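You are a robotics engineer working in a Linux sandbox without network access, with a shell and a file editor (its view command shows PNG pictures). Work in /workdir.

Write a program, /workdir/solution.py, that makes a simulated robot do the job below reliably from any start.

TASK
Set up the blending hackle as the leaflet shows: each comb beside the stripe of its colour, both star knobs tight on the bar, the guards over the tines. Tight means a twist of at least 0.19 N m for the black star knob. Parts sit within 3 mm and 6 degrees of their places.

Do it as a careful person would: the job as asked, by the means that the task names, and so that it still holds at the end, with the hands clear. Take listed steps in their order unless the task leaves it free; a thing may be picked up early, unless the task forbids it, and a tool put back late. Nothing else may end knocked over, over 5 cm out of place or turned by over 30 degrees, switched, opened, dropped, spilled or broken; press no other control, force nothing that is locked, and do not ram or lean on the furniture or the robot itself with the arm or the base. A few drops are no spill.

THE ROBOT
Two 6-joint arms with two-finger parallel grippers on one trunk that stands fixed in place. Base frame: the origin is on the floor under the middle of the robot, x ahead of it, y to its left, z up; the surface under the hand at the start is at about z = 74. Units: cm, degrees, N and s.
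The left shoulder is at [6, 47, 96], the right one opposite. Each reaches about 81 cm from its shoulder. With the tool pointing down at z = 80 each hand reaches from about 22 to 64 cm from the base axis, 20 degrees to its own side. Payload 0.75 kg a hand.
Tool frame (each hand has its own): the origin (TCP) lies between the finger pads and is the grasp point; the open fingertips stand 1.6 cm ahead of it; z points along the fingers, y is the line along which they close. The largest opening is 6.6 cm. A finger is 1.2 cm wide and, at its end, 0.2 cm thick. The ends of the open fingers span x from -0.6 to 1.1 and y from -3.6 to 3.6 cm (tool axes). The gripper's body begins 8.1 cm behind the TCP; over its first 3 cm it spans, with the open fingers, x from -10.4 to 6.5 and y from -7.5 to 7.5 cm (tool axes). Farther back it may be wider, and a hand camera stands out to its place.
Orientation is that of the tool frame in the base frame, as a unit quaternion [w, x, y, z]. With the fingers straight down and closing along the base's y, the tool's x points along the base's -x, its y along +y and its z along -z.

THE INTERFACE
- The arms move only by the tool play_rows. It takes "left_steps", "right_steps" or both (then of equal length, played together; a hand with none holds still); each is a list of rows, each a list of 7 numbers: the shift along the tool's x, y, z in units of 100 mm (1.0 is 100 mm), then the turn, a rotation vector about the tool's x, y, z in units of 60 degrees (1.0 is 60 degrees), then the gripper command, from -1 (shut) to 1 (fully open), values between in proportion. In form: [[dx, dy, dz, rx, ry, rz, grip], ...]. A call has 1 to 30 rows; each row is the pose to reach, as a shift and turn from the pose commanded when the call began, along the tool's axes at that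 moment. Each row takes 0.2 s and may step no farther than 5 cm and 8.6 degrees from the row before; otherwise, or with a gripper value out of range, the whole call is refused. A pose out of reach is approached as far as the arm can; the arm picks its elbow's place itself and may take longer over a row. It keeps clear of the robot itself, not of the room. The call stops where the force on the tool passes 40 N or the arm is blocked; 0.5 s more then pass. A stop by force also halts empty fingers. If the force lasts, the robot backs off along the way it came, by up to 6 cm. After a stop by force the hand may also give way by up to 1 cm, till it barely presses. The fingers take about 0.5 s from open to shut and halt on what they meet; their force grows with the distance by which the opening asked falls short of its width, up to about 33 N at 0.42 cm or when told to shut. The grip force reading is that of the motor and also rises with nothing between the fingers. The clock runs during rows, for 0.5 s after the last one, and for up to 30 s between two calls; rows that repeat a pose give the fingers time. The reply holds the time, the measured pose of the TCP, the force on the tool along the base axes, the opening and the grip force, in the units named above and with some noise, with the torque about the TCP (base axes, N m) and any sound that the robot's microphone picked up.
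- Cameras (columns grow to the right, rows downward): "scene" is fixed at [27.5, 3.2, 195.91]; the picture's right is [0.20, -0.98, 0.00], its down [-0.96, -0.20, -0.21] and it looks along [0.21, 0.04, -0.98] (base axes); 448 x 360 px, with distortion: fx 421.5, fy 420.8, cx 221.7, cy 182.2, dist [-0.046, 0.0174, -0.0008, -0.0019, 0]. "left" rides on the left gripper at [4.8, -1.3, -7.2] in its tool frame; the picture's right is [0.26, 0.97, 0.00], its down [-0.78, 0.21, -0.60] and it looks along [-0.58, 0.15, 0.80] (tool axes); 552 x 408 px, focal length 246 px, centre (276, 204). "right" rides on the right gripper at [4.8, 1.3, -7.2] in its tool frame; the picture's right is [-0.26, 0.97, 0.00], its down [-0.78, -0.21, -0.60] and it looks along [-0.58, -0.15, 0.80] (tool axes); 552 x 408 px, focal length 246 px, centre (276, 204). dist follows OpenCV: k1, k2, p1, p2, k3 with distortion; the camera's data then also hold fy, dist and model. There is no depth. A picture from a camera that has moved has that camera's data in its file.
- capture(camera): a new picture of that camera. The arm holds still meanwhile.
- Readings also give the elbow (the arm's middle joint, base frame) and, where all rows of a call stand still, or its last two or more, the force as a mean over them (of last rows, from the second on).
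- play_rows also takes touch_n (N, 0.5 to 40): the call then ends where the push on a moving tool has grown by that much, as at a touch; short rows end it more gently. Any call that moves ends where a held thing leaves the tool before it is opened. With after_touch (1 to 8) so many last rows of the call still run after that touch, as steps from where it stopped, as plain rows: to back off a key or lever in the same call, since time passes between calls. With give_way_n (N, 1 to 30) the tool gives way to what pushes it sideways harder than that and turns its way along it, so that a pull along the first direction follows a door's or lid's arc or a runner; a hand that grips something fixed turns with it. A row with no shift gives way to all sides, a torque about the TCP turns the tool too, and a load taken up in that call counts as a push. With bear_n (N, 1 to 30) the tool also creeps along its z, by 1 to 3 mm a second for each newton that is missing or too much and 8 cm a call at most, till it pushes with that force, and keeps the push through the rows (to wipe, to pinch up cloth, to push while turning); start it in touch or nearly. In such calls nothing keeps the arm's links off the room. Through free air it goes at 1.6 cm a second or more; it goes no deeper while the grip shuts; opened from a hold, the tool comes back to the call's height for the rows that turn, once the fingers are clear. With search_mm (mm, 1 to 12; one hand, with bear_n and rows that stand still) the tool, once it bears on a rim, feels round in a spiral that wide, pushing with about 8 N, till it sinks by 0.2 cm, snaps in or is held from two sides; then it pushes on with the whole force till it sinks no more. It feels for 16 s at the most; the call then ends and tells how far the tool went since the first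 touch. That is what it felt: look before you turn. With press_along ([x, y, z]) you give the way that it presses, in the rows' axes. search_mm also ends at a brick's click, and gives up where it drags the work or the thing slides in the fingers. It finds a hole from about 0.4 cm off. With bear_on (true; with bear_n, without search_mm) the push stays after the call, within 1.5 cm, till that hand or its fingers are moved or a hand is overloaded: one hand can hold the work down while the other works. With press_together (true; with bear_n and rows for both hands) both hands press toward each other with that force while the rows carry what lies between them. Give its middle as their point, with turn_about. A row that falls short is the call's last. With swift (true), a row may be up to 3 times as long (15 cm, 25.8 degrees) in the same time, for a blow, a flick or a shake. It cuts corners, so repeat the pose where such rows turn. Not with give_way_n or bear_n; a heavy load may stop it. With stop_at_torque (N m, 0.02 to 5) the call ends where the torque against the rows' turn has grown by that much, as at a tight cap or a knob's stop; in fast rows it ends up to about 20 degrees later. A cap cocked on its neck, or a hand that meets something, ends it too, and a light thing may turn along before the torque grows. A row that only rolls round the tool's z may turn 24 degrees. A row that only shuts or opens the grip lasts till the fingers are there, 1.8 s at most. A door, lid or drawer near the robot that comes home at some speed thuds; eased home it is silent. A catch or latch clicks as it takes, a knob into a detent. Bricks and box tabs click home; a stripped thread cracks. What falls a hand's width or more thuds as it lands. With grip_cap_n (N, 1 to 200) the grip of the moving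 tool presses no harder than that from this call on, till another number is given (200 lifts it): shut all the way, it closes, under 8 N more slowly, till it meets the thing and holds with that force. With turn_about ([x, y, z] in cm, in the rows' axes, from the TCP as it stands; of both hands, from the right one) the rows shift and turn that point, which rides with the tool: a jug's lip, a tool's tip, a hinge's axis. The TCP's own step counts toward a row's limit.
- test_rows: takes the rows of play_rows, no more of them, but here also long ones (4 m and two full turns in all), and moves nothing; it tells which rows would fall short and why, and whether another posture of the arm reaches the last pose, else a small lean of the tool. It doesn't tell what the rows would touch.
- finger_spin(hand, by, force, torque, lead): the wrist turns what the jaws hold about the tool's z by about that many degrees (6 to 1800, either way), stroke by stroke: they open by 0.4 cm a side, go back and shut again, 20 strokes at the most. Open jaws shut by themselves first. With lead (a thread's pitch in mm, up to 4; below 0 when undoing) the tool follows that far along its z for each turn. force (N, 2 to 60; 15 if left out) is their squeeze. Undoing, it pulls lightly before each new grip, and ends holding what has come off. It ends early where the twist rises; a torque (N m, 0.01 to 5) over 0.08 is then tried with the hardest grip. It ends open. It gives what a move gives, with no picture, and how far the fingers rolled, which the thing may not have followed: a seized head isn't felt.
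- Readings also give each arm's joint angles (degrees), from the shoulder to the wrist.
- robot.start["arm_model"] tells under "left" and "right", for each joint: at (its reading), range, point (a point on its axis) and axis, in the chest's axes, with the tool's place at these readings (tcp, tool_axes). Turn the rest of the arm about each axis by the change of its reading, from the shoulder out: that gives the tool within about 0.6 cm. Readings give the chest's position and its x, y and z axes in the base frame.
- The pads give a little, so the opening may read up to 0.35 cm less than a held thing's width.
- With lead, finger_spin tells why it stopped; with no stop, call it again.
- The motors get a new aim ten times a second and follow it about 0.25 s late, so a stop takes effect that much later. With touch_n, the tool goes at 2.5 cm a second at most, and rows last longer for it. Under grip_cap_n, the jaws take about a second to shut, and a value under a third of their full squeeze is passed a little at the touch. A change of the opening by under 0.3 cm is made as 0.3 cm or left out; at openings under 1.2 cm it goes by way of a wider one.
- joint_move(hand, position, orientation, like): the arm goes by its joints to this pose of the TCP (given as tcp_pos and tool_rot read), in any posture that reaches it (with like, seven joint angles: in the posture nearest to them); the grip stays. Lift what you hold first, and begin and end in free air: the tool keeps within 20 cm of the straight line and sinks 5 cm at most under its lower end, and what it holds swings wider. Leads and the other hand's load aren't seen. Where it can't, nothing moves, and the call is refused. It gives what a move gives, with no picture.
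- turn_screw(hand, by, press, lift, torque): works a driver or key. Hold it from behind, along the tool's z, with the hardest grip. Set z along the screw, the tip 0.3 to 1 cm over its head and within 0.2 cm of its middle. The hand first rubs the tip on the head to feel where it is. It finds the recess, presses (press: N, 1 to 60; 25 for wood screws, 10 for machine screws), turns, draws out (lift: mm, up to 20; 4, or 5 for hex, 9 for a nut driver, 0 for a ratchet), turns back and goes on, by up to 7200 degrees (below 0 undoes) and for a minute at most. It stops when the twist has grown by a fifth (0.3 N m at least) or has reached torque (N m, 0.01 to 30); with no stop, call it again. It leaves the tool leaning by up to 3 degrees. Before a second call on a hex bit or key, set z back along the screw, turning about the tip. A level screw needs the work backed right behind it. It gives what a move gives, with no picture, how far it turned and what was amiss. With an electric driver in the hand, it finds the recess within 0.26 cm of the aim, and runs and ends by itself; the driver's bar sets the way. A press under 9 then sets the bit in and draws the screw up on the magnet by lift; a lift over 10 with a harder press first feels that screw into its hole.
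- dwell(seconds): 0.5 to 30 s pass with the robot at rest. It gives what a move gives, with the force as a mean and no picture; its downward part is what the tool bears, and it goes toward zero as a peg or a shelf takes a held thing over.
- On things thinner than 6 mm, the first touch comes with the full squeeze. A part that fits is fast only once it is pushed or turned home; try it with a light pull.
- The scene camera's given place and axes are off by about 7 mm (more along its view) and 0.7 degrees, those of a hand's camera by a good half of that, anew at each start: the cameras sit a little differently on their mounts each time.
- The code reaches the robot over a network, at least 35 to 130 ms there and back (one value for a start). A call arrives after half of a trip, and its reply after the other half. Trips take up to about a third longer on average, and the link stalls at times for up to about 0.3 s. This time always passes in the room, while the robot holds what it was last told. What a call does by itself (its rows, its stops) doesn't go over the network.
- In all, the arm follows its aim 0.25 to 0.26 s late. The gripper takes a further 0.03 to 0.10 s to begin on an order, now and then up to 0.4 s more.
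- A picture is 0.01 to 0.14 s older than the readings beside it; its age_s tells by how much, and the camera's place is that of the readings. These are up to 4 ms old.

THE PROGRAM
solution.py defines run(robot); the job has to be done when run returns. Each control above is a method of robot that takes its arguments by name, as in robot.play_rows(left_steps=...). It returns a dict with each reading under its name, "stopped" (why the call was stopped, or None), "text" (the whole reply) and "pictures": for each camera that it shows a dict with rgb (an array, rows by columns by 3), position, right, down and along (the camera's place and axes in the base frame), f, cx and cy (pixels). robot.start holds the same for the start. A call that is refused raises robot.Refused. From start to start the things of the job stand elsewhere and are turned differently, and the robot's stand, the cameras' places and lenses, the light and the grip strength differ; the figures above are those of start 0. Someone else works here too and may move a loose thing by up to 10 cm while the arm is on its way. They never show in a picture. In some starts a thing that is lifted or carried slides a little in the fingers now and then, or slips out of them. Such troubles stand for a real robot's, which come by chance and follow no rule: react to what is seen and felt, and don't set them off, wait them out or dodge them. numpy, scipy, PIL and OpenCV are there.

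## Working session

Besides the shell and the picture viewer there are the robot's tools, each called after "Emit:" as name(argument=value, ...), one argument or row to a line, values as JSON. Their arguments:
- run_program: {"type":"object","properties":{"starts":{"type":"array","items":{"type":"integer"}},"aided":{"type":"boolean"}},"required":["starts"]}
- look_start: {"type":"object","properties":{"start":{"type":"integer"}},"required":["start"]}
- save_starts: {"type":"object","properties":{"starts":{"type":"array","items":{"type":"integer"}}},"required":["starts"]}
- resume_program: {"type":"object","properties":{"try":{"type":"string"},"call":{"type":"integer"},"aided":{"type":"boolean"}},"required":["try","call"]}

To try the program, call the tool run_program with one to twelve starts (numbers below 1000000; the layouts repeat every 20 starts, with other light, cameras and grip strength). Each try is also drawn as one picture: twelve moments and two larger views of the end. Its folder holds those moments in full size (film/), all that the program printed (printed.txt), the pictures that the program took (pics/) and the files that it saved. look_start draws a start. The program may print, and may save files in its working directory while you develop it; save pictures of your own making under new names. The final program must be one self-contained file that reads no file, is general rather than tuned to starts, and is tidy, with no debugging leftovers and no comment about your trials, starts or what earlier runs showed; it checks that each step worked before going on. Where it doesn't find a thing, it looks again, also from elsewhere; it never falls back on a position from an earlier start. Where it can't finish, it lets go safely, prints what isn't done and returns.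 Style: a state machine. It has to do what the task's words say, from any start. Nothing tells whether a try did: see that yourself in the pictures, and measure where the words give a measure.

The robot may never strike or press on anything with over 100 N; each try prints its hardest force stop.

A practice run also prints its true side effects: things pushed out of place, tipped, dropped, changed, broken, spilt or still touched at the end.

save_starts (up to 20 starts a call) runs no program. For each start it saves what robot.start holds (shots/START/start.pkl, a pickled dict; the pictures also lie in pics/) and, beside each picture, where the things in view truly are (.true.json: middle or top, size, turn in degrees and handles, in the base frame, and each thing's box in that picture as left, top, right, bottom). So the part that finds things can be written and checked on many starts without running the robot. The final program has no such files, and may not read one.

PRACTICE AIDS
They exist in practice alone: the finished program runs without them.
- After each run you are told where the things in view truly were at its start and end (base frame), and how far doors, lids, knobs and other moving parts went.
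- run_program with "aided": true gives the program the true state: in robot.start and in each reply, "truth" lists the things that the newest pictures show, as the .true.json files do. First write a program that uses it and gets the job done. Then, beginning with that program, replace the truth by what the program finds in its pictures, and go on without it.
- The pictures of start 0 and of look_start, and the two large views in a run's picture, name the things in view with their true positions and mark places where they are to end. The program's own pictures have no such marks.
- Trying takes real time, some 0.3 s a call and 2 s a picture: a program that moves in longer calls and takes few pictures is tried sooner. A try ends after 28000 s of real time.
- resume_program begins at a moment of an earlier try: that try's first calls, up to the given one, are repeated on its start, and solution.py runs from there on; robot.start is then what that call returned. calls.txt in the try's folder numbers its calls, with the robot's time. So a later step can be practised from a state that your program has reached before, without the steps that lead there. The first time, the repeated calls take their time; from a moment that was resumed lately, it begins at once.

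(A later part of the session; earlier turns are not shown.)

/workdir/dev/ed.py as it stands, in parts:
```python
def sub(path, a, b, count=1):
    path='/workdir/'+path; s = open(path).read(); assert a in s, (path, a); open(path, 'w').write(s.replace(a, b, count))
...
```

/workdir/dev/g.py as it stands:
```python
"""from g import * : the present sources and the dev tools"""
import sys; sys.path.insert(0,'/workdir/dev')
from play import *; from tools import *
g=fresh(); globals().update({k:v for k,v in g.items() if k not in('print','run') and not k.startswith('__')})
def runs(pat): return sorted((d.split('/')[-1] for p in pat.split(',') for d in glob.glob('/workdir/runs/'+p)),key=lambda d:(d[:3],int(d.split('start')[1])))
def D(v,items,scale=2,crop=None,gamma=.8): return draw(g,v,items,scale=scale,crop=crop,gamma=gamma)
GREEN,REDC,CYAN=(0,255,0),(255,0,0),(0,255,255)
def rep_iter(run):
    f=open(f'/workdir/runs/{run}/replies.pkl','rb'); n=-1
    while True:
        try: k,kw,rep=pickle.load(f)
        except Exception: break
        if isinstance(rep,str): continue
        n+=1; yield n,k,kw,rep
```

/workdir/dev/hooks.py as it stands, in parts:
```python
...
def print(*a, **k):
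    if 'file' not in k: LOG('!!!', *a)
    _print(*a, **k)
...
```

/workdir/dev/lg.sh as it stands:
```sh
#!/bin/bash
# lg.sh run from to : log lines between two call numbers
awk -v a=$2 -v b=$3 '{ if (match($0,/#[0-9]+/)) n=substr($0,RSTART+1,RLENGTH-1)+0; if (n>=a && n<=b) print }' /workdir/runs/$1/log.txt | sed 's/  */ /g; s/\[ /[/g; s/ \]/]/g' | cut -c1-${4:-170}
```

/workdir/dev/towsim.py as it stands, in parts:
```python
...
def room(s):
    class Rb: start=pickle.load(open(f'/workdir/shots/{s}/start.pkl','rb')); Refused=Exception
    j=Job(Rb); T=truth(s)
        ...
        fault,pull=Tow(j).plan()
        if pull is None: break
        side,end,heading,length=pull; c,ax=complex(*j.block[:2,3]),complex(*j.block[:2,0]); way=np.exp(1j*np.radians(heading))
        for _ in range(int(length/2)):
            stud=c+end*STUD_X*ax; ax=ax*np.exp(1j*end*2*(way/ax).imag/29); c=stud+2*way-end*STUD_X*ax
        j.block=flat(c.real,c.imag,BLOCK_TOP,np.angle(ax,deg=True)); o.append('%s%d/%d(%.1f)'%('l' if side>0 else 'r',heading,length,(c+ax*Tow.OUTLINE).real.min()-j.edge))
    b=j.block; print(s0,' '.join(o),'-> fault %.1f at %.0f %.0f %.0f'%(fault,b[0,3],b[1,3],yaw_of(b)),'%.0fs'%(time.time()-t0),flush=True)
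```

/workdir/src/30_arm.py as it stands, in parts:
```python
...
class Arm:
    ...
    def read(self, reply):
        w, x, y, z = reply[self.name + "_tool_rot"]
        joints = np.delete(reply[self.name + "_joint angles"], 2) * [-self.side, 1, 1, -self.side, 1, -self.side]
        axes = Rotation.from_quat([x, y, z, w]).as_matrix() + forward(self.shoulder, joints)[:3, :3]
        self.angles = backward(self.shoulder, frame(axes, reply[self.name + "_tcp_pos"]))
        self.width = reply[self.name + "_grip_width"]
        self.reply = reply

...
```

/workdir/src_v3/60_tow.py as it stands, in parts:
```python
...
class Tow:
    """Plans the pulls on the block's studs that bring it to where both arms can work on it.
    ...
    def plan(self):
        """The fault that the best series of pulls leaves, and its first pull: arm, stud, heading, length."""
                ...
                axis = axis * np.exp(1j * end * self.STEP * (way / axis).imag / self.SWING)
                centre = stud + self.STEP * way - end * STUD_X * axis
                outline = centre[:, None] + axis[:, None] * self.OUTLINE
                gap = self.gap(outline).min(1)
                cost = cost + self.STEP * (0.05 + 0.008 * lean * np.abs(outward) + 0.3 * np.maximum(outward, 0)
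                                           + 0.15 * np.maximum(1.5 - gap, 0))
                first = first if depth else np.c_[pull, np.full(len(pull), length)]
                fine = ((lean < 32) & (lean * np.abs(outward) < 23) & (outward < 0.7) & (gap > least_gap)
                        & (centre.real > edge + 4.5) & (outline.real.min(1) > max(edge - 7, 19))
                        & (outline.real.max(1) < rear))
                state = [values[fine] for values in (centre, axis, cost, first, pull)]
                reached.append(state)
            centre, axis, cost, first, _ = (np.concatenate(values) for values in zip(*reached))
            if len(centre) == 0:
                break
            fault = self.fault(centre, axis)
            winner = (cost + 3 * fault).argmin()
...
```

```bash
cd /workdir && python - <<'E'
import sys; sys.path.insert(0,'dev')
from ed import *
print(open('dev/ed.py').read())
E
sed -i 's/(outline.real.min(1) > max(edge - 7, 19))/(outline.real.min(1) > max(edge - 1, 20.5))/' src/60_tow.py && (python dev/towsim.py 0 1 2 3 4 5 6 7 8 9 > tmp/t1.txt & python dev/towsim.py 10 11 12 13 14 15 16 17 18 19 > tmp/t2.txt; wait; cat tmp/t1.txt tmp/t2.txt)
```

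```text
def sub(path, a, b, count=1):
    path='/workdir/'+path; s = open(path).read(); assert a in s, (path, a); open(path, 'w').write(s.replace(a, b, count))
def between(path, a, b, new):
    path='/workdir/'+path; s = open(path).read(); i = s.index(a); j = s.index(b, i) if b else len(s); open(path, 'w').write(s[:i] + new + s[j:])

0 edge 32.1 block 55 -0 -6: l105/10(4.3) l90/10(3.4) l225/14(2.4) r210/12(1.9) -> fault 0.0 at 39 1 -90 5s
1 edge 22.4 block 45 1 -137: l165/14(3.7) -> fault 0.0 at 36 1 -111 1s
2 edge 31.6 block 54 3 -165: r240/14(-0.7) l90/16(5.2) l180/12(1.4) -> fault 0.0 at 41 5 -104 3s
3 edge 27.1 block 52 1 -85: l195/6(12.5) r180/12(7.8) -> fault 0.0 at 42 1 -97 2s
4 edge 26.9 block 52 6 -14: l135/4(6.4) l225/16(0.6) l30/4(3.9) r210/12(2.9) -> fault 0.0 at 37 -1 -79 3s
5 edge 27.4 block 54 -3 -175: r240/10(5.1) r135/14(0.0) l120/14(1.6) -> fault 0.0 at 39 6 -109 5s
6 edge 21.6 block 47 -3 -148: l165/12(3.0) l135/8(2.9) -> fault 0.0 at 35 1 -113 2s
7 edge 26.9 block 51 7 168: l180/10(-0.6) l90/8(-0.6) r285/14(1.2) l135/8(-0.5) r270/2(-0.5) l45/2(0.9) l180/4(-0.9) -> fault 2.5 at 38 6 -120 2s
8 edge 31.9 block 54 -6 3: l120/12(-0.3) l75/16(2.3) l225/10(1.8) r210/12(1.3) -> fault 0.0 at 39 1 -89 4s
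9 edge 22.4 block 42 4 -8: l90/6(3.9) l225/12(-0.9) r255/12(2.0) -> fault 0.0 at 36 -5 -61 3s
10 edge 32.6 block 57 -5 20: r225/10(1.1) r135/6(-1.0) l90/12(3.6) l165/12(1.2) -> fault 0.0 at 42 3 78 4s
11 edge 17.4 block 42 -5 -29: l105/4(7.7) r210/12(3.5) -> fault 0.0 at 33 -5 -57 2sTraceback (most recent call last):
  File "/workdir/dev/towsim.py", line 22, in <module>
    j=room(s); o=[]; t0=time.time(); b=j.block; s0='%d edge %.1f block %.0f %.0f %.0f:'%(s,j.edge,b[0,3],b[1,3],yaw_of(b))
  File "/workdir/dev/towsim.py", line 17, in room
    a.find_fingers(Rb.start['pictures'][a.name]); v=a.view(Rb.start['pictures'][a.name]); a.balance(v); V.append(v)
                                                    ~~~~~~^^^^^^^^^^^^^^^^^^^^^^^^^^^^^^
  File "hooks", line 38, in _view2
AttributeError: type object 'Rb' has no attribute 'n'
```

```bash
cd /workdir && python - <<'E'
import sys; sys.path.insert(0,'dev')
from ed import *
sub('dev/towsim.py',"Refused=Exception","Refused=Exception; n=0; _r=None; _f=None")
sub('dev/towsim.py',"        if pull is None: break\n","        if j.loose and fault>.5 and Tow(j,j.loose).plan()[0]<fault-.5: j.loose=[]; o.append('ASIDE'); continue\n        if pull is None: break\n")
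sub('dev/towsim.py',"'%s%d/%d(%.1f)'%('l' if side>0 else 'r',heading,length,","'[%.1f]%s%d/%d(%.1f)'%(fault,'l' if side>0 else 'r',heading,length,")
E
(python dev/towsim.py 7 12 13 14 > tmp/t1.txt & python dev/towsim.py 15 16 17 18 19 > tmp/t2.txt; wait; cat tmp/t1.txt tmp/t2.txt)
```

```text
7 edge 26.9 block 51 7 168: ASIDE [0.0]l105/4(7.5) [0.0]l225/16(2.0) [0.0]r225/14(1.9) -> fault 0.0 at 37 -4 104 5s
12 edge 30.9 block 48 -4 -148: [0.2]l90/8(4.7) [0.2]r285/4(5.6) [0.2]l165/16(2.2) -> fault 0.2 at 40 0 -98 1s
13 edge 26.9 block 48 -14 -178: [0.0]r135/8(0.4) [0.0]r270/2(0.4) [0.0]l60/16(6.7) [0.0]r195/16(1.6) -> fault 0.0 at 38 -5 107 2s
14 edge 29.6 block 45 -9 -45: [0.1]l30/4(5.1) [0.1]r195/14(2.1) [0.1]r150/6(1.2) -> fault 0.1 at 36 -6 -89 2s
15 edge 30.1 block 42 -12 -15:  -> fault 19.3 at 42 -12 -15 0s
16 edge 26.6 block 48 3 15: [0.0]r255/12(1.2) [0.0]l105/6(2.2) [0.0]l135/12(1.6) -> fault 0.0 at 38 5 68 3s
17 edge 32.4 block 53 -11 49: [0.0]r180/4(3.8) [0.0]r135/14(3.1) [0.0]l135/8(3.4) -> fault 0.0 at 42 0 84 4s
18 edge 32.9 block 51 4 -21: [0.0]l90/12(1.9) [0.0]l225/14(0.9) [0.0]r225/12(1.2) -> fault 0.0 at 39 -2 -89 3s
19 edge 28.6 block 47 -6 -155: [0.0]r135/12(-0.7) [0.0]r300/4(1.1) [0.0]l135/10(1.3) -> fault 0.0 at 39 1 -106 2s
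```

```bash
cd /workdir && ./dev/lg.sh 024_start6 17 23 | cut -c1-170; grep -A5 "knob edge" runs/024_start6/log.txt | head -14; echo; ./dev/lg.sh 024_start7 17 19 | cut -c1-170;  grep -A5 "knob edge" runs/024_start7/log.txt | head -14;  ./dev/lg.sh 024_start7 348 362 | cut -c1-170 | grep -v grip | head -24; ./dev/lg.sh 024_start4 495 545 | cut -c1-170 | grep -v "grip\|see_block\|see_tray\|^ \[\|spot\|->"
```

```text
 #17 t40 l rows 15 tip [29.07 34.95 105.97] miss [0.07 -0.05 -0.03] lean 10 w 6.6 F [6.2, -2.7, 3.4] 
 #18 t43 r rows 12 tip [36.93 -45.68 80.3] miss [0.19 0.19 0.03] lean 12 w 4.0 F [2.8, -0.3, 3.9] 
 sight #19r share 0.96 n 67 knob [37.02 -44.94 76.49] yaw 14 tilt 2 off [-0.01 0.05 -0.12 -2.11 0.79 2.83]
 #20 grip r 3.9 -> 4.0 0.0
 #21 t47 r rows 7 tip [37.02 -45.02 75.79] miss [0. -0.05 0.04] lean 10 w 4.0 F [0.4, 1.2, 4.0] 
 #22 grip r 0.0 -> 0.0 26.0
!!! stage: the fingers did not get the knob
=== RECOVER #22 t48 real 91
 #23 grip r 1.4 -> 1.4 0.1
=== SURVEY #23 t49 real 92
  spot  share 1.00 n 31 knob edge 21.6 
      [ 41.91 -43.21  76.54] yaw 18 tilt 0 1.00 31
      [ 37.04 -44.99  76.61] yaw 11 tilt 0 1.00 31
      -> 2
=== CHOOSE #16 t23 real 44
=== STAGE #16 t23 real 44
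--
  spot  share 0.26 n 8 knob edge 21.6 
      [ 41.97 -43.21  76.67] yaw 21 tilt 0 1.00 31
      [ 36.29 -45.87  76.54] yaw -125 tilt 2 0.26 8
      [ 31.83 -37.8   76.51] yaw 6 tilt 0 1.00 31
      [ 41.97 -43.18  76.59] yaw 19 tilt 0 1.00 31
      -> 2
--

 #17 t40 l rows 15 tip [29. 35.15 106.19] miss [-0. 0.15 0.19] lean 10 w 6.61 F [6.1, -2.4, 3.7] 
 #18 t43 r rows 12 tip [33.92 -39.91 80.21] miss [0.41 0.04 0.12] lean 12 w 4.0 F [1.9, -0.2, 3.0] 
 sight #19r share 0.11 n 8 knob [36.16 -39.09 76.61] yaw 5 tilt 0 off [2.31 0.22 0.17 0.09 0.42 11.13]
!!! stage: the knob is not where it was
=== RECOVER #19 t43 real 92
=== SURVEY #19 t43 real 92
  spot  share 1.00 n 30 knob edge 26.9 
      [ 33.84 -39.08  76.44] yaw -6 tilt 0 1.00 31
      [ 41.32 -40.97  76.27] yaw -18 tilt 0 1.00 30
      -> 2
=== CHOOSE #16 t22 real 52
=== STAGE #16 t22 real 52
--
  spot  share 0.00 n 0 knob edge 26.9 
      [ 33.84 -39.08  76.44] yaw -6 tilt 0 0.00 0
      [ 41.37 -41.07  76.26] yaw -18 tilt 0 1.00 31
      [ 33.69 -29.78  76.49] yaw 57 tilt 0 1.00 31
      [ 41.3  -41.02  76.4 ] yaw -3 tilt 0 0.97 30
      -> 2
--
 see_block #348l share 1.00 n 396 [36.84 2.76 77.6] yaw 91 tilt 0 surprise 0 resid [-0.02 -0.01 -0.02 0.39 0.23 0.04]
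 seated #348l share 1.00 n 68 CONFIRM red comb True denials 0 views 1 [0.03 0.02 0.01 0.04 -0.1 0.13]
=== CHOOSE #348 t555 real 554
=== BAR #348 t555 real 554
 #349 t559 l rows 15 tip [28.94 34.94 105.93] miss [-0.06 -0.06 -0.07] lean 10 w 6.55 F [4.3, -2.9, 1.4] 
 #350 t563 r rows 16 tip [45.95 -54.65 78.97] miss [0.18 0.02 0.12] lean 16 w 4.0 F [2.3, 0.3, 4.1] 
 sight #351r share 1.00 n 85 bar [47.06 -54.77 75.03] yaw -180 tilt 0 off [-0.03 0.09 -0.25 -0.24 0.02 0.12]
 #353 t566 r rows 7 tip [46.57 -54.75 74.01] miss [-0.49 0.02 -0.27] lean 16 w 3.69 F [-7.5, 1.7, 4.9] 
 #355 t569 r rows 5 tip [46.7 -54.65 76.77] miss [0.08 0.13 -0.24] lean 16 w 2.25 F [0.2, 0.6, -8.8] 
 see_held #356r share 0.93 n 76 bar moved [0.05 0.08 -0.12 -0.11 0.94 0.3]
!!! bar: there is no room for the bar
=== RECOVER #356 t569 real 580
 #357 t588 r rows 13 tip [47.35 -54.85 76.71] miss [0.7 -0.16 0.9] lean 16 w 2.25 F [2.2, 0.4, 1.6] 
 see_held #358r share 0.90 n 74 bar moved [0.04 0.08 -0.12 0.01 0.91 0.29]
 #359 t590 r rows 6 tip [46.7 -54.64 74.22] miss [0.05 0.05 0.06] lean 15 w 2.25 F [1.8, 0.2, 1.6] push [-4.91 0.57 4.32] twist 0.05
 #361 t593 r rows 5 tip [46.61 -54.69 77.77] miss [-0.02 0.02 0.05] lean 16 w 3.65 F [3.2, -0.4, -6.3] 
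=== SURVEY #361 t593 real 599
 #362 t597 r rows 16 tip [28.69 -35.18 105.78] miss [-0.31 -0.18 -0.22] lean 10 w 3.65 F [-0.1, -0.6, -6.0] 
 #495 t833 l rows 5 tip [34.52 12.98 82.67] miss [0.04 -0.02 -0.14] lean 12 w 3.39 F [1.7, -1.5, -5.6] 
=== CHOOSE #495 t833 real 963
=== KNOB #495 t833 real 963
 #496 t836 l rows 16 tip [28.83 34.97 105.88] miss [-0.17 -0.03 -0.12] lean 10 w 3.39 F [4.1, -3.1, 1.9] 
 #497 t840 r rows 14 tip [33.64 -46.81 80.25] miss [0.16 0.06 0.2] lean 12 w 3.95 F [1.1, 1.3, 4.2] 
 sight #498r share 0.98 n 51 knob [33.75 -48.22 75.13] yaw -179 tilt 91 off [-0.19 -0.55 -1.26 19.95 -118.79 117.99]
!!! knob: the knob lies otherwise than it seemed
=== CHOOSE #498 t840 real 970
=== STAGE #498 t840 real 970
 #499 t846 r rows 13 tip [33.87 -48.51 79.15] miss [0.12 -0. -0.03] lean 10 w 3.95 F [2.3, 0.3, 4.8] 
 sight #500r share 0.82 n 53 knob [33.86 -48.07 75.78] yaw -180 tilt 92 off [0.52 0.39 -0.16 -0.6 -1.62 160.87]
 #502 t852 r rows 6 tip [33.82 -47.71 75.26] miss [-0.03 -0.09 -0.14] lean 10 w 3.95 F [0.8, 0.0, 3.7] 
 #504 t855 r rows 5 tip [33.7 -47.7 78.14] miss [-0.08 0.01 -0.03] lean 9 w 2.46 F [2.2, -0.1, -7.2] 
 see_held #505r share 0.54 n 45 knob moved [-0.2 -0.4 0.08 -0.42 0.85 1.17]
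!!! stage: there is no room for the knob
=== RECOVER #505 t855 real 997
 #507 t886 r rows 5 tip [33.84 -47.8 82.1] miss [0.04 -0.03 0.2] lean 9 w 3.86 F [-0.2, -0.4, -7.3] 
=== SURVEY #507 t886 real 1035
 #508 t890 r rows 17 tip [29.1 -34.94 105.89] miss [0.1 0.06 -0.11] lean 10 w 3.86 F [2.1, 1.0, -4.3] 
 #509 t892 l rows 5 tip [32.44 33.61 103.34] miss [-0.2 0.2 0.07] lean 10 w 6.58 F [-4.7, 2.0, -2.4] 
 #509 t892 r rows 5 tip [32.5 -33.39 103.43] miss [-0.14 0.02 0.16] lean 10 w 6.58 F [-3.9, -3.8, -1.9] 
 #512 t896 l rows 15 tip [45.6 50.53 101.33] miss [-0.04 0.12 0.06] lean 0 w 6.58 F [-8.2, -0.4, -2.7] 
 #512 t896 r rows 15 tip [45.59 -50.34 101.35] miss [-0.05 0.07 0.08] lean 0 w 6.58 F [-6.2, 1.4, -2.8] 
 #515 t898 l rows 9 tip [45.62 33.54 101.29] miss [-0.02 0.13 0.02] lean 0 w 6.58 F [-8.7, 3.1, -3.4] 
 #515 t898 r rows 9 tip [45.74 -33.71 101.38] miss [0.1 -0.3 0.1] lean 0 w 6.58 F [-8.3, -3.5, -4.5] 
 #518 t901 l rows 9 tip [41.6 15.5 101.3] miss [-0.04 0.09 0.03] lean 5 w 6.58 F [-8.0, 6.6, -3.9] 
 #520 t903 l rows 9 tip [42.06 34.91 104.05] miss [0.06 -0.09 0.05] lean 0 w 6.58 F [9.3, -4.0, 1.9] 
 #521 t906 r rows 9 tip [41.68 -15.55 101.21] miss [0.04 -0.14 -0.06] lean 5 w 6.58 F [-8.7, -9.2, -3.8] 
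 #523 t908 r rows 9 tip [42.18 -34.62 103.96] miss [0.18 0.38 -0.04] lean 1 w 6.58 F [10.1, 4.2, 2.5] 
 #524 t912 l rows 15 tip [28.96 34.94 106.02] miss [-0.04 -0.06 0.02] lean 10 w 6.58 F [5.2, -3.0, 3.2] 
 #525 t915 r rows 11 tip [37.76 -14.31 88.17] miss [0.1 -0.12 0.16] lean 10 w 6.58 F [0.5, 1.0, 4.3] 
 fit_seated #526r KNOB 0.16 9 z -0.54
 #527 t917 r rows 6 tip [44.37 -14.29 87.76] miss [-0.29 -0.1 -0.25] lean 10 w 6.58 F [-9.5, -7.3, 0.7] 
 fit_seated #528r KNOB 0.13 7 z -0.61
 seated #528r share 0.13 n 7 CONFIRM knob False denials 2 views 2 [-0. 0.18 -0.13 0.28 0.01 -1.29]
 fit_seated #526r KNOB 0.92 24 z -0.02
 seated #526r share 0.92 n 24 CONFIRM knob True denials 0 views 2 [-0. 0. -0.01 -0.05 -0.03 4.76]
=== CHOOSE #528 t917 real 1063
=== STAGE #528 t917 real 1063
 #529 t926 r rows 18 tip [34.07 -49.33 79.79] miss [0.34 -0. 0.12] lean 25 w 3.98 F [2.2, -0.5, 4.4] 
 sight #530r share 0.75 n 53 knob [33.83 -48.23 75.02] yaw -179 tilt 89 off [-0.51 -0.79 0.25 0.69 1.3 128.77]
 #532 t933 r rows 7 tip [33.7 -47.63 74.63] miss [-0.11 0.05 -0.02] lean 25 w 3.98 F [-3.3, 0.8, 5.1] 
 #534 t936 r rows 5 tip [33.74 -47.59 77.49] miss [0.01 0.04 -0.13] lean 25 w 2.49 F [0.5, -0.3, -6.3] 
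 see_held #535r share 0.83 n 79 knob moved [0.12 0.09 0.09 0.86 -0.41 -1.03]
 #537 t943 r rows 31 tip [34.34 -52.1 76.5] miss [0. 0.01 -0.04] lean 38 w 2.49 F [-5.4, -0.2, 3.6] 
 see_held #538r share 0.79 n 76 knob moved [0.12 0.11 0.12 0.58 -0.39 -1.49]
 #539 t945 r rows 5 tip [34.23 -52.17 75.] miss [-0.11 -0.04 0.14] lean 38 w 2.49 F [-7.3, 0.2, 5.8] push [1.68 0.02 -1.43] twist 0.02
 #541 t948 r rows 5 tip [34.47 -52.14 78.37] miss [0.12 0.04 -0.02] lean 38 w 3.89 F [6.6, -1.0, -6.6] 
=== CHOOSE #541 t948 real 1090
=== STAGE #541 t948 real 1090
 #542 t951 r rows 14 tip [34.63 -52.11 79.81] miss [0.06 -0.02 0.17] lean 0 w 3.89 F [1.4, 0.8, 4.2] 
 sight #543r share 0.89 n 66 knob [35.66 -51.31 75.86] yaw -30 tilt 1 off [0.56 1.23 -0.66 -18.01 18.32 0.47]
!!! stage: the knob lies otherwise than it seemed
=== CHOOSE #543 t951 real 1093
=== KNOB #543 t951 real 1093
 #544 t955 r rows 11 tip [34.77 -51.61 79.6] miss [-0.05 0.14 0.1] lean 12 w 3.89 F [1.4, -0.2, 3.7] 
 sight #545r share 0.86 n 60 knob [35.69 -51.33 75.74] yaw -30 tilt 0 off [0.04 -0.01 -0.11 -0.27 0.58 -0.23]
```

```bash
cd /workdir && wc -l src/*.py && cat src/70_hands.py
```

```text
   124 src/10_geometry.py
   285 src/20_vision.py
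   398 src/30_arm.py
   296 src/40_parts.py
   160 src/50_room.py
    89 src/60_tow.py
   320 src/70_hands.py
   348 src/90_job.py
  2020 total


# ------------------------------------------------------------------ handling the parts

RETREAT = 4.5  # a hand looks at a part from this far before its grasp
CLOSE = (20, 14, *WIDE[1:])  # the reaches of a fit from that near
SLIDES = [TIPS @ shift(z=z) @ turn(y=angle) @ inverse(TIPS) for z in (0, 0.6) for angle in (0, 8, -8, 18, -18)]


def lean_of(tool):
    return np.degrees(np.arctan2(-tool[2, 0], -tool[2, 2]))


def excess_lean(tool):
    return lean_of(tool) - np.clip(lean_of(tool), *LEANS)


class Hands(Room):
    """Moves the hands among the things; takes parts, carries them, fits them and sets them down."""

    def holders(self):
        return [arm for arm in self.arms if arm.part]

    def nearest_arm(self, pose):
        return min(self.arms, key=lambda arm: arm.distance(pose[:3, 3]))

    @staticmethod
    def lowest(arm, pose):
        """The height of the lowest point of the hand at this pose, with what it holds."""
        shapes = [*finger_screens(pose, arm.opening), (pose, [PALM])]
        if arm.part:
            shapes.append((pose @ arm.hold, arm.part.kind.bodies))
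        return min(apply(place, body.corners)[:, 2].min() for place, bodies in shapes for body in bodies)

    def raised(self, arm, pose):
        for _ in range(2):
            pose = arm.nearest(shift(z=max(0, SAFE - self.lowest(arm, pose))) @ pose)
        return pose

    def travel(self, goals):
        """Leads the hands to their goals, high over all things. Two hands with one part go straight."""
        paths = {}
        for arm, goal in goals.items():
            ends = [arm.solve(self.raised(arm, pose)) for pose in (arm.pose, goal)]
            way = np.linspace(*ends, 2 if len(self.holders()) == 2 else 8)
            paths[arm] = arm.route([*(self.raised(arm, arm.pose_at(angles)) for angles in way), goal],
                                   2.5 if arm.part else 3.5)
        drive(paths)

    @staticmethod
    def rise(arms, height):
        drive({arm: arm.route([arm.nearest(shift(z=height) @ arm.pose)], 1.2) for arm in arms})

    def park(self, *arms):
        away = [arm for arm in arms if apart(arm.pose, lookout(arm, 0)) > 2]
        if away:
            self.travel({arm: lookout(arm, 0) for arm in away})

    def make_way(self, arm):
        self.park(*(other for other in self.arms if other is not arm))

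    def clearance(self, pose, opening, obstacles):
        """How far the hand keeps from the obstacles and from the wall at the table's right end."""
        shapes = [*finger_screens(pose, opening), (pose, [PALM, WRIST])]
        return min(min(body.distance(apply(inverse(place), obstacles)).min(),
                       apply(place, body.corners)[:, 1].min() - self.wall + 1)
                   for place, bodies in shapes for body in bodies)

    def easiest(self, arm, poses, opening, but=(), tipping=20.0, burdens=0.0):
        """The number of the tool pose that suits best, or None. The hand may be tipped so far to reach it."""
        obstacles, costs = self.obstacles(but), []
        for wanted in poses:
            pose = arm.nearest(wanted)
            angles, tipped = arm.solve(pose), np.linalg.norm(difference(wanted, pose)[3:])
            pitch, spin = angles[4:]
            costs.append(np.inf)
            if in_range(angles) and tipped <= tipping and abs(spin) < 150:
                gap = min(self.clearance(shift(z=z) @ pose, opening, obstacles) for z in (0, 1.5, 3))
                costs[-1] = (tipped / 8 + abs(spin) / 90 + abs(spin - arm.angles[5]) / 300 + max(22 - pitch, 0) / 8
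                             + 6 * max(0.7 - gap, 0))
        return int(np.argmin(np.add(costs, burdens))) if min(costs) < 12 else None

    def grasp_for(self, arm, part, grasps):
        """The best of the grasps; a hand that is before the part already likes to stay as it is.

        A toppled part has its own grasps, of which those are best that let it be stood up."""
        burdens = 0.0
        if toppled(part.pose):
            grasps = part.kind.righting_grasps(part.pose)
            burdens = np.array([abs(excess_lean(grasp)) / 8 + (lean_of(grasp) ** 2 + lean_of(part.pose @ grasp) ** 2) / 2000
                                for grasp in grasps])
        poses = [part.pose @ grasp for grasp in grasps]
        if np.linalg.norm(arm.tips - part.pose[:3, 3]) < 2 * RETREAT:
            burdens = burdens + np.array([np.linalg.norm(difference(arm.pose, pose)[3:]) / 25 for pose in poses])
        best = self.easiest(arm, poses, part.kind.opening, [part], burdens=burdens)
        return None if best is None else grasps[best]

    def grasps_towards(self, arm, part, wish):
        """Grasps that can take the part, with about the lean that the hand needs to reach the wish, or None."""
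        kind, leans = part.kind, range(8, 41, 4)
        needed = next((lean for lean in leans if any(arm.reaches(wish @ grasp) for grasp in kind.grasps(lean))), 40)
        for lean in sorted(leans, key=lambda lean: abs(lean - needed - 3)):
            if self.grasp_for(arm, part, kind.grasps(lean)) is not None:
                return kind.grasps(lean)
        return None

    def sight(self, arm, part):
        """The pose of a loose part as the hand before it sees it."""
        view, kind = arm.view(), part.kind
        screens = self.screens([part])
        fit = kind.fit(view, part.pose, CLOSE, screens)
        if fit.share < 0.7:
            view.hide(screens)
            guesses = kind.search([view], part.pose[:2, 3] - 11, part.pose[:2, 3] + 11)[:3]
            fit = max([fit, *(kind.fit(view, guess, WIDE) for guess in guesses)], key=Fit.worth)
        if fit.share < 0.85 and kind.falls:
            near = fit.pose if fit.share > 0.3 else part.pose
            fit = max([fit, *(kind.fit(view, kind.lying(near, fall), WIDE, screens, 2)
                              for fall in [np.eye(4), *kind.falls])], key=Fit.worth)
        if fit.share < 0.55 or fit.count < 15:
            raise Trouble(f"the {kind.name} is not where it was")
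        turned = difference(part.pose, fit.pose)[5]
        return fit.pose @ turn(z=wrap(turned, kind.symmetry) - turned)

    def take(self, part, choices):
        """Takes a loose part; choices tells for each hand that is to hold it the grasps to choose from."""
        kind, seen = part.kind, None
        for _ in range(4):
            grasps = {arm: self.grasp_for(arm, part, options) for arm, options in choices.items()}
            if any(grasp is None for grasp in grasps.values()):
                raise (Rethink if seen else Trouble)(f"the fingers can't get at the {kind.name}")
            hovers = {arm: arm.nearest(part.pose @ grasp @ shift(z=-RETREAT)) for arm, grasp in grasps.items()}
            if seen and all(within(arm.pose, hover, 2, 25) for arm, hover in hovers.items()):
                break
            for arm in choices:
                arm.opening = max(kind.opening, 4.0)
            self.travel(hovers)
            seen = {arm: self.sight(arm, part) for arm in choices}
            before, part.pose = part.pose, next(iter(seen.values()))
            if toppled(before) != toppled(part.pose):
                raise Rethink(f"the {kind.name} lies otherwise than it seemed")
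        else:
            raise Trouble(f"the {kind.name} does not stay in one place")
        grip(choices, kind.opening)
        drive({arm: arm.route([arm.nearest(shift(z=z) @ seen[arm] @ grasp) for z in (3, 0)], 1.2)
               for arm, grasp in grasps.items()})
        grip(choices, 0)
        if any(abs(arm.width - kind.width) > 0.35 for arm in choices):
            raise Trouble(f"the fingers did not get the {kind.name}")
        self.loose.remove(part)
        for arm in choices:
            arm.part = part
            arm.hold = arm.taken = kind.squared(inverse(arm.pose) @ seen[arm])
        self.rise(choices, 3)
        for arm in choices:
            self.see_held(arm, arm.view())

    def see_held(self, arm, view):
        """Measures how the part lies in the fingers. Before its own colour it may show too few edges for that."""
        kind, screens = arm.part.kind, self.screens([arm.part])
        fit = max((fit_pose([view], kind.model, arm.pose @ arm.hold, kind.play, reaches, screens, arm.pose @ arm.taken)
                   for reaches in (WIDE[-3:], WIDE)), key=Fit.worth)
        if fit.share < 0.75:
            guesses = [arm.pose @ slide @ arm.hold for slide in SLIDES]
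            guesses += [arm.pose @ arm.hold @ variant for variant in kind.variants[1:3]]
            slid = best_fit([view], kind.model, guesses, np.multiply(kind.play, [4, 1, 4, 1, 3, 1]), WIDE, screens)
            if slid.worth() > 1.3 * fit.worth() and slid.share > 0.7:
                fit, arm.taken = slid, inverse(arm.pose) @ slid.pose
        if abs(arm.width - kind.width) > 0.35 or fit.share < 0.5 and kind.tint(view, arm.pose @ arm.hold, screens) < -0.2:
            raise Trouble(f"the {kind.name} is not seen in the fingers")
        if fit.share > 0.5:
            arm.hold = inverse(arm.pose) @ fit.pose

    def let_go(self):
        """Opens the hands that hold a part, lifts them off it and gives the part, which counts as loose."""
        arms = self.holders()
        part = arms[0].part
        part.pose = arms[0].pose @ arms[0].hold
        grip(arms, part.kind.opening)
        self.loose.append(part)
        for arm in arms:
            arm.part = None
        self.rise(arms, 3.5)
        return part

    def put_down(self, wish):
        """Stands the held part on free ground near the wish, as upright as the hand's lean allows."""
        def standing(arm, spot, height=0.0):
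            tool = spot @ inverse(arm.hold)
            tool = tool @ TIPS @ turn(y=excess_lean(tool)) @ inverse(TIPS)
            return shift(z=TABLE + height - kind.bottom(tool @ arm.hold)) @ tool

        arms = self.holders()
        kind = arms[0].part.kind
        for spot in self.free_spots(kind, wish):
            ways = [spot @ turn(z=angle) for angle in kind.turns]
            best = self.easiest(arms[0], [standing(arms[0], way) for way in ways], kind.opening, tipping=1)
            if best is not None and all(arm.reaches(standing(arm, ways[best])) for arm in arms):
                break
        else:
            raise Trouble(f"there is no room for the {kind.name}")
        self.travel({arm: arm.nearest(standing(arm, ways[best], 1.5)) for arm in arms})
        for arm in arms:
            self.see_held(arm, arm.view())
        drive({arm: arm.route([arm.nearest(standing(arm, ways[best], -0.15))], 0.6) for arm in arms}, free=False)
        self.let_go()

    def see_seat(self, view, seat):
        block = self.see_block(view)
        if block is None:
            raise Trouble("the block is not where it was")
        return block @ seat

    @staticmethod
    def foot(arm):
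        """The point of the held part's underside that lies under the fingertips, in the tool's frame."""
        return apply(arm.hold, [*apply(inverse(arm.hold), TIPS[:3, 3])[:2], -arm.part.kind.height])

    def aim(self, seat):
        """Looks with each holding hand, and gives the pose that it would have with the part seated.

        A part in two hands pivots in their fingers, so there each hand keeps its lean and minds its own end,
        and what they disagree on lengthwise is shared."""
        goals, arms = {}, self.holders()
        for arm in arms:
            view = arm.view()
            self.see_held(arm, view)
            place, foot = self.see_seat(view, seat), self.foot(arm)
            goal = place @ inverse(arm.hold if len(arms) == 1 else arm.taken)
            goals[arm] = shift(*apply(place @ inverse(arm.hold), foot) - apply(goal, foot)) @ goal
        misses = {arm: self.miss(arm, goal) @ place[:3, 0] for arm, goal in goals.items()}
        shared = np.mean(list(misses.values()))
        return {arm: shift(*(misses[arm] - shared) * place[:3, 0]) @ goal for arm, goal in goals.items()}

    def miss(self, arm, goal):
        return apply(arm.pose, self.foot(arm)) - apply(goal, self.foot(arm))

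    def centre(self, goals):
        """Brings the held part right over its goal with the wrists alone, whose joints stick the least.

        Gives the goals straight under the poses that the hands then have."""
        for _ in range(5):
            steps = {arm: (-self.miss(arm, goal) * [1, 1, 0], difference(arm.pose, goal)[5]) for arm, goal in goals.items()}
            if all(np.linalg.norm(offset) < 0.045 and abs(spin) < 0.5 for offset, spin in steps.values()):
                break
            drive({arm: arm.route([arm.swung(self.foot(arm), offset) @ turn(z=spin)])
                   for arm, (offset, spin) in steps.items()})
        return {arm: shift(z=-self.miss(arm, goal)[2]) @ arm.pose for arm, goal in goals.items()}

    def lower(self, seat, rim, rest=0.0, feel=False, twist=0.0):
        """Lowers the held part into its seat, from over the rim that it has to pass, to where it comes to rest.

        With feel, a hand that is left on the rim again feels round for the way in. Past the rim it is twisted so far."""
        def move(targets, heights, speed, **options):
            drive({arm: arm.route([arm.nearest(shift(z=z) @ target) for z in heights], speed)
                   for arm, target in targets.items()}, **options)

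        def sinks(targets, depth, feeling):
            move(targets, [depth], 0.4, free=False)
            limit = max(min((rim + rest) / 2, rest + 0.45), depth + 0.35)
            for arm, goal in goals.items():
                if feeling and self.miss(arm, goal)[2] > limit:
                    arm.feel()
                    grip(goals, 0)
            return all(self.miss(arm, goal)[2] < limit for arm, goal in goals.items())

        self.travel({arm: self.raised(arm, self.block @ seat @ inverse(arm.hold)) for arm in self.holders()})
        goals = self.aim(seat)
        move(goals, [max(min(self.miss(*goal)[2] for goal in goals.items()) - 1, rim + 1), rim + 1], 1.5)
        for attempt in range(6):
            for _ in range(5):
                goals = self.aim(seat)
                if all(np.linalg.norm(self.miss(*goal) - [0, 0, rim + 0.3]) < 0.3 for goal in goals.items()):
                    break
                move(goals, [rim + 0.3], 0.5)
            twisted = {arm: goal @ arm.hold @ turn(z=twist) @ inverse(arm.hold) for arm, goal in goals.items()}
            if sinks(self.centre(goals), max(rim - 0.6, rest - 0.2), feel and attempt > 1):
                if rim - 0.6 < rest - 0.2 or sinks(twisted, rest - 0.2, feel and attempt > 1):
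                    return
            move(goals, [rim + 0.7], 0.6)
        raise Trouble(f"the {self.holders()[0].part.kind.name} does not go into its place")

    def vantage(self, arm, kind, place, screens, views):
        """A pose, high over all things and unlike those of the views, that shows a seat well from aslant."""
        foot, scores = apply(place, kind.middle), []
        for swing, back, side in itertools.product((0, 40, -40, 80, -80), (3, 10), (-7, 0, 7)):
            pose = flat(*foot, yaw_of(arm.pose @ DOWN) + swing) @ hand_pose((-back, side, 0), 0, 10)
            pose = self.raised(arm, pose)
            if arm.reaches(pose):
                view = arm.outlook(pose)
                points = apply(place, kind.seated_model(apply(inverse(place), view.eye))[:, :3])
                fresh = all(np.linalg.norm(view.eye - other.eye) > 6 for other in views)
                aslant = unit(view.eye - foot)[2] < 0.93
                scores.append((view.shows(points, screens).sum() * fresh * aslant * (1 - abs(swing) / 200), pose))
        if not scores:
            raise Trouble(f"the {kind.name}'s place can't be looked at")
        return max(scores, key=lambda score: score[0])[1]

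    def seated(self, kind, seat, views, arm=None, but=()):
        """The pose on the block of a part that sits in the seat, or None if two views show none.

        Views are taken as far as those at hand don't do, and added to them."""
        arm, denials = arm or self.nearest_arm(self.block @ seat), 0
        screens = self.screens([BLOCK, self.sitter(kind, seat), *but])
        for number in range(len(views) + 3):
            if number == len(views):
                self.make_way(arm)
                arm.opening = OPEN
                self.travel({arm: self.vantage(arm, kind, self.block @ seat, screens, views)})
                views.append(arm.view())
                views[-1].block = self.see_seat(views[-1], np.eye(4))
            view = views[number]
            fit = kind.fit_seated(view, view.block @ seat, screens)
            if fit.expected >= 25 and unit(view.eye - apply(fit.pose, kind.middle))[2] < 0.95:
                if fit.share > 0.6:
                    return inverse(view.block) @ fit.pose
                denials += 1
            if denials >= 2 and number >= len(views) - 1:
                break
        return None
```

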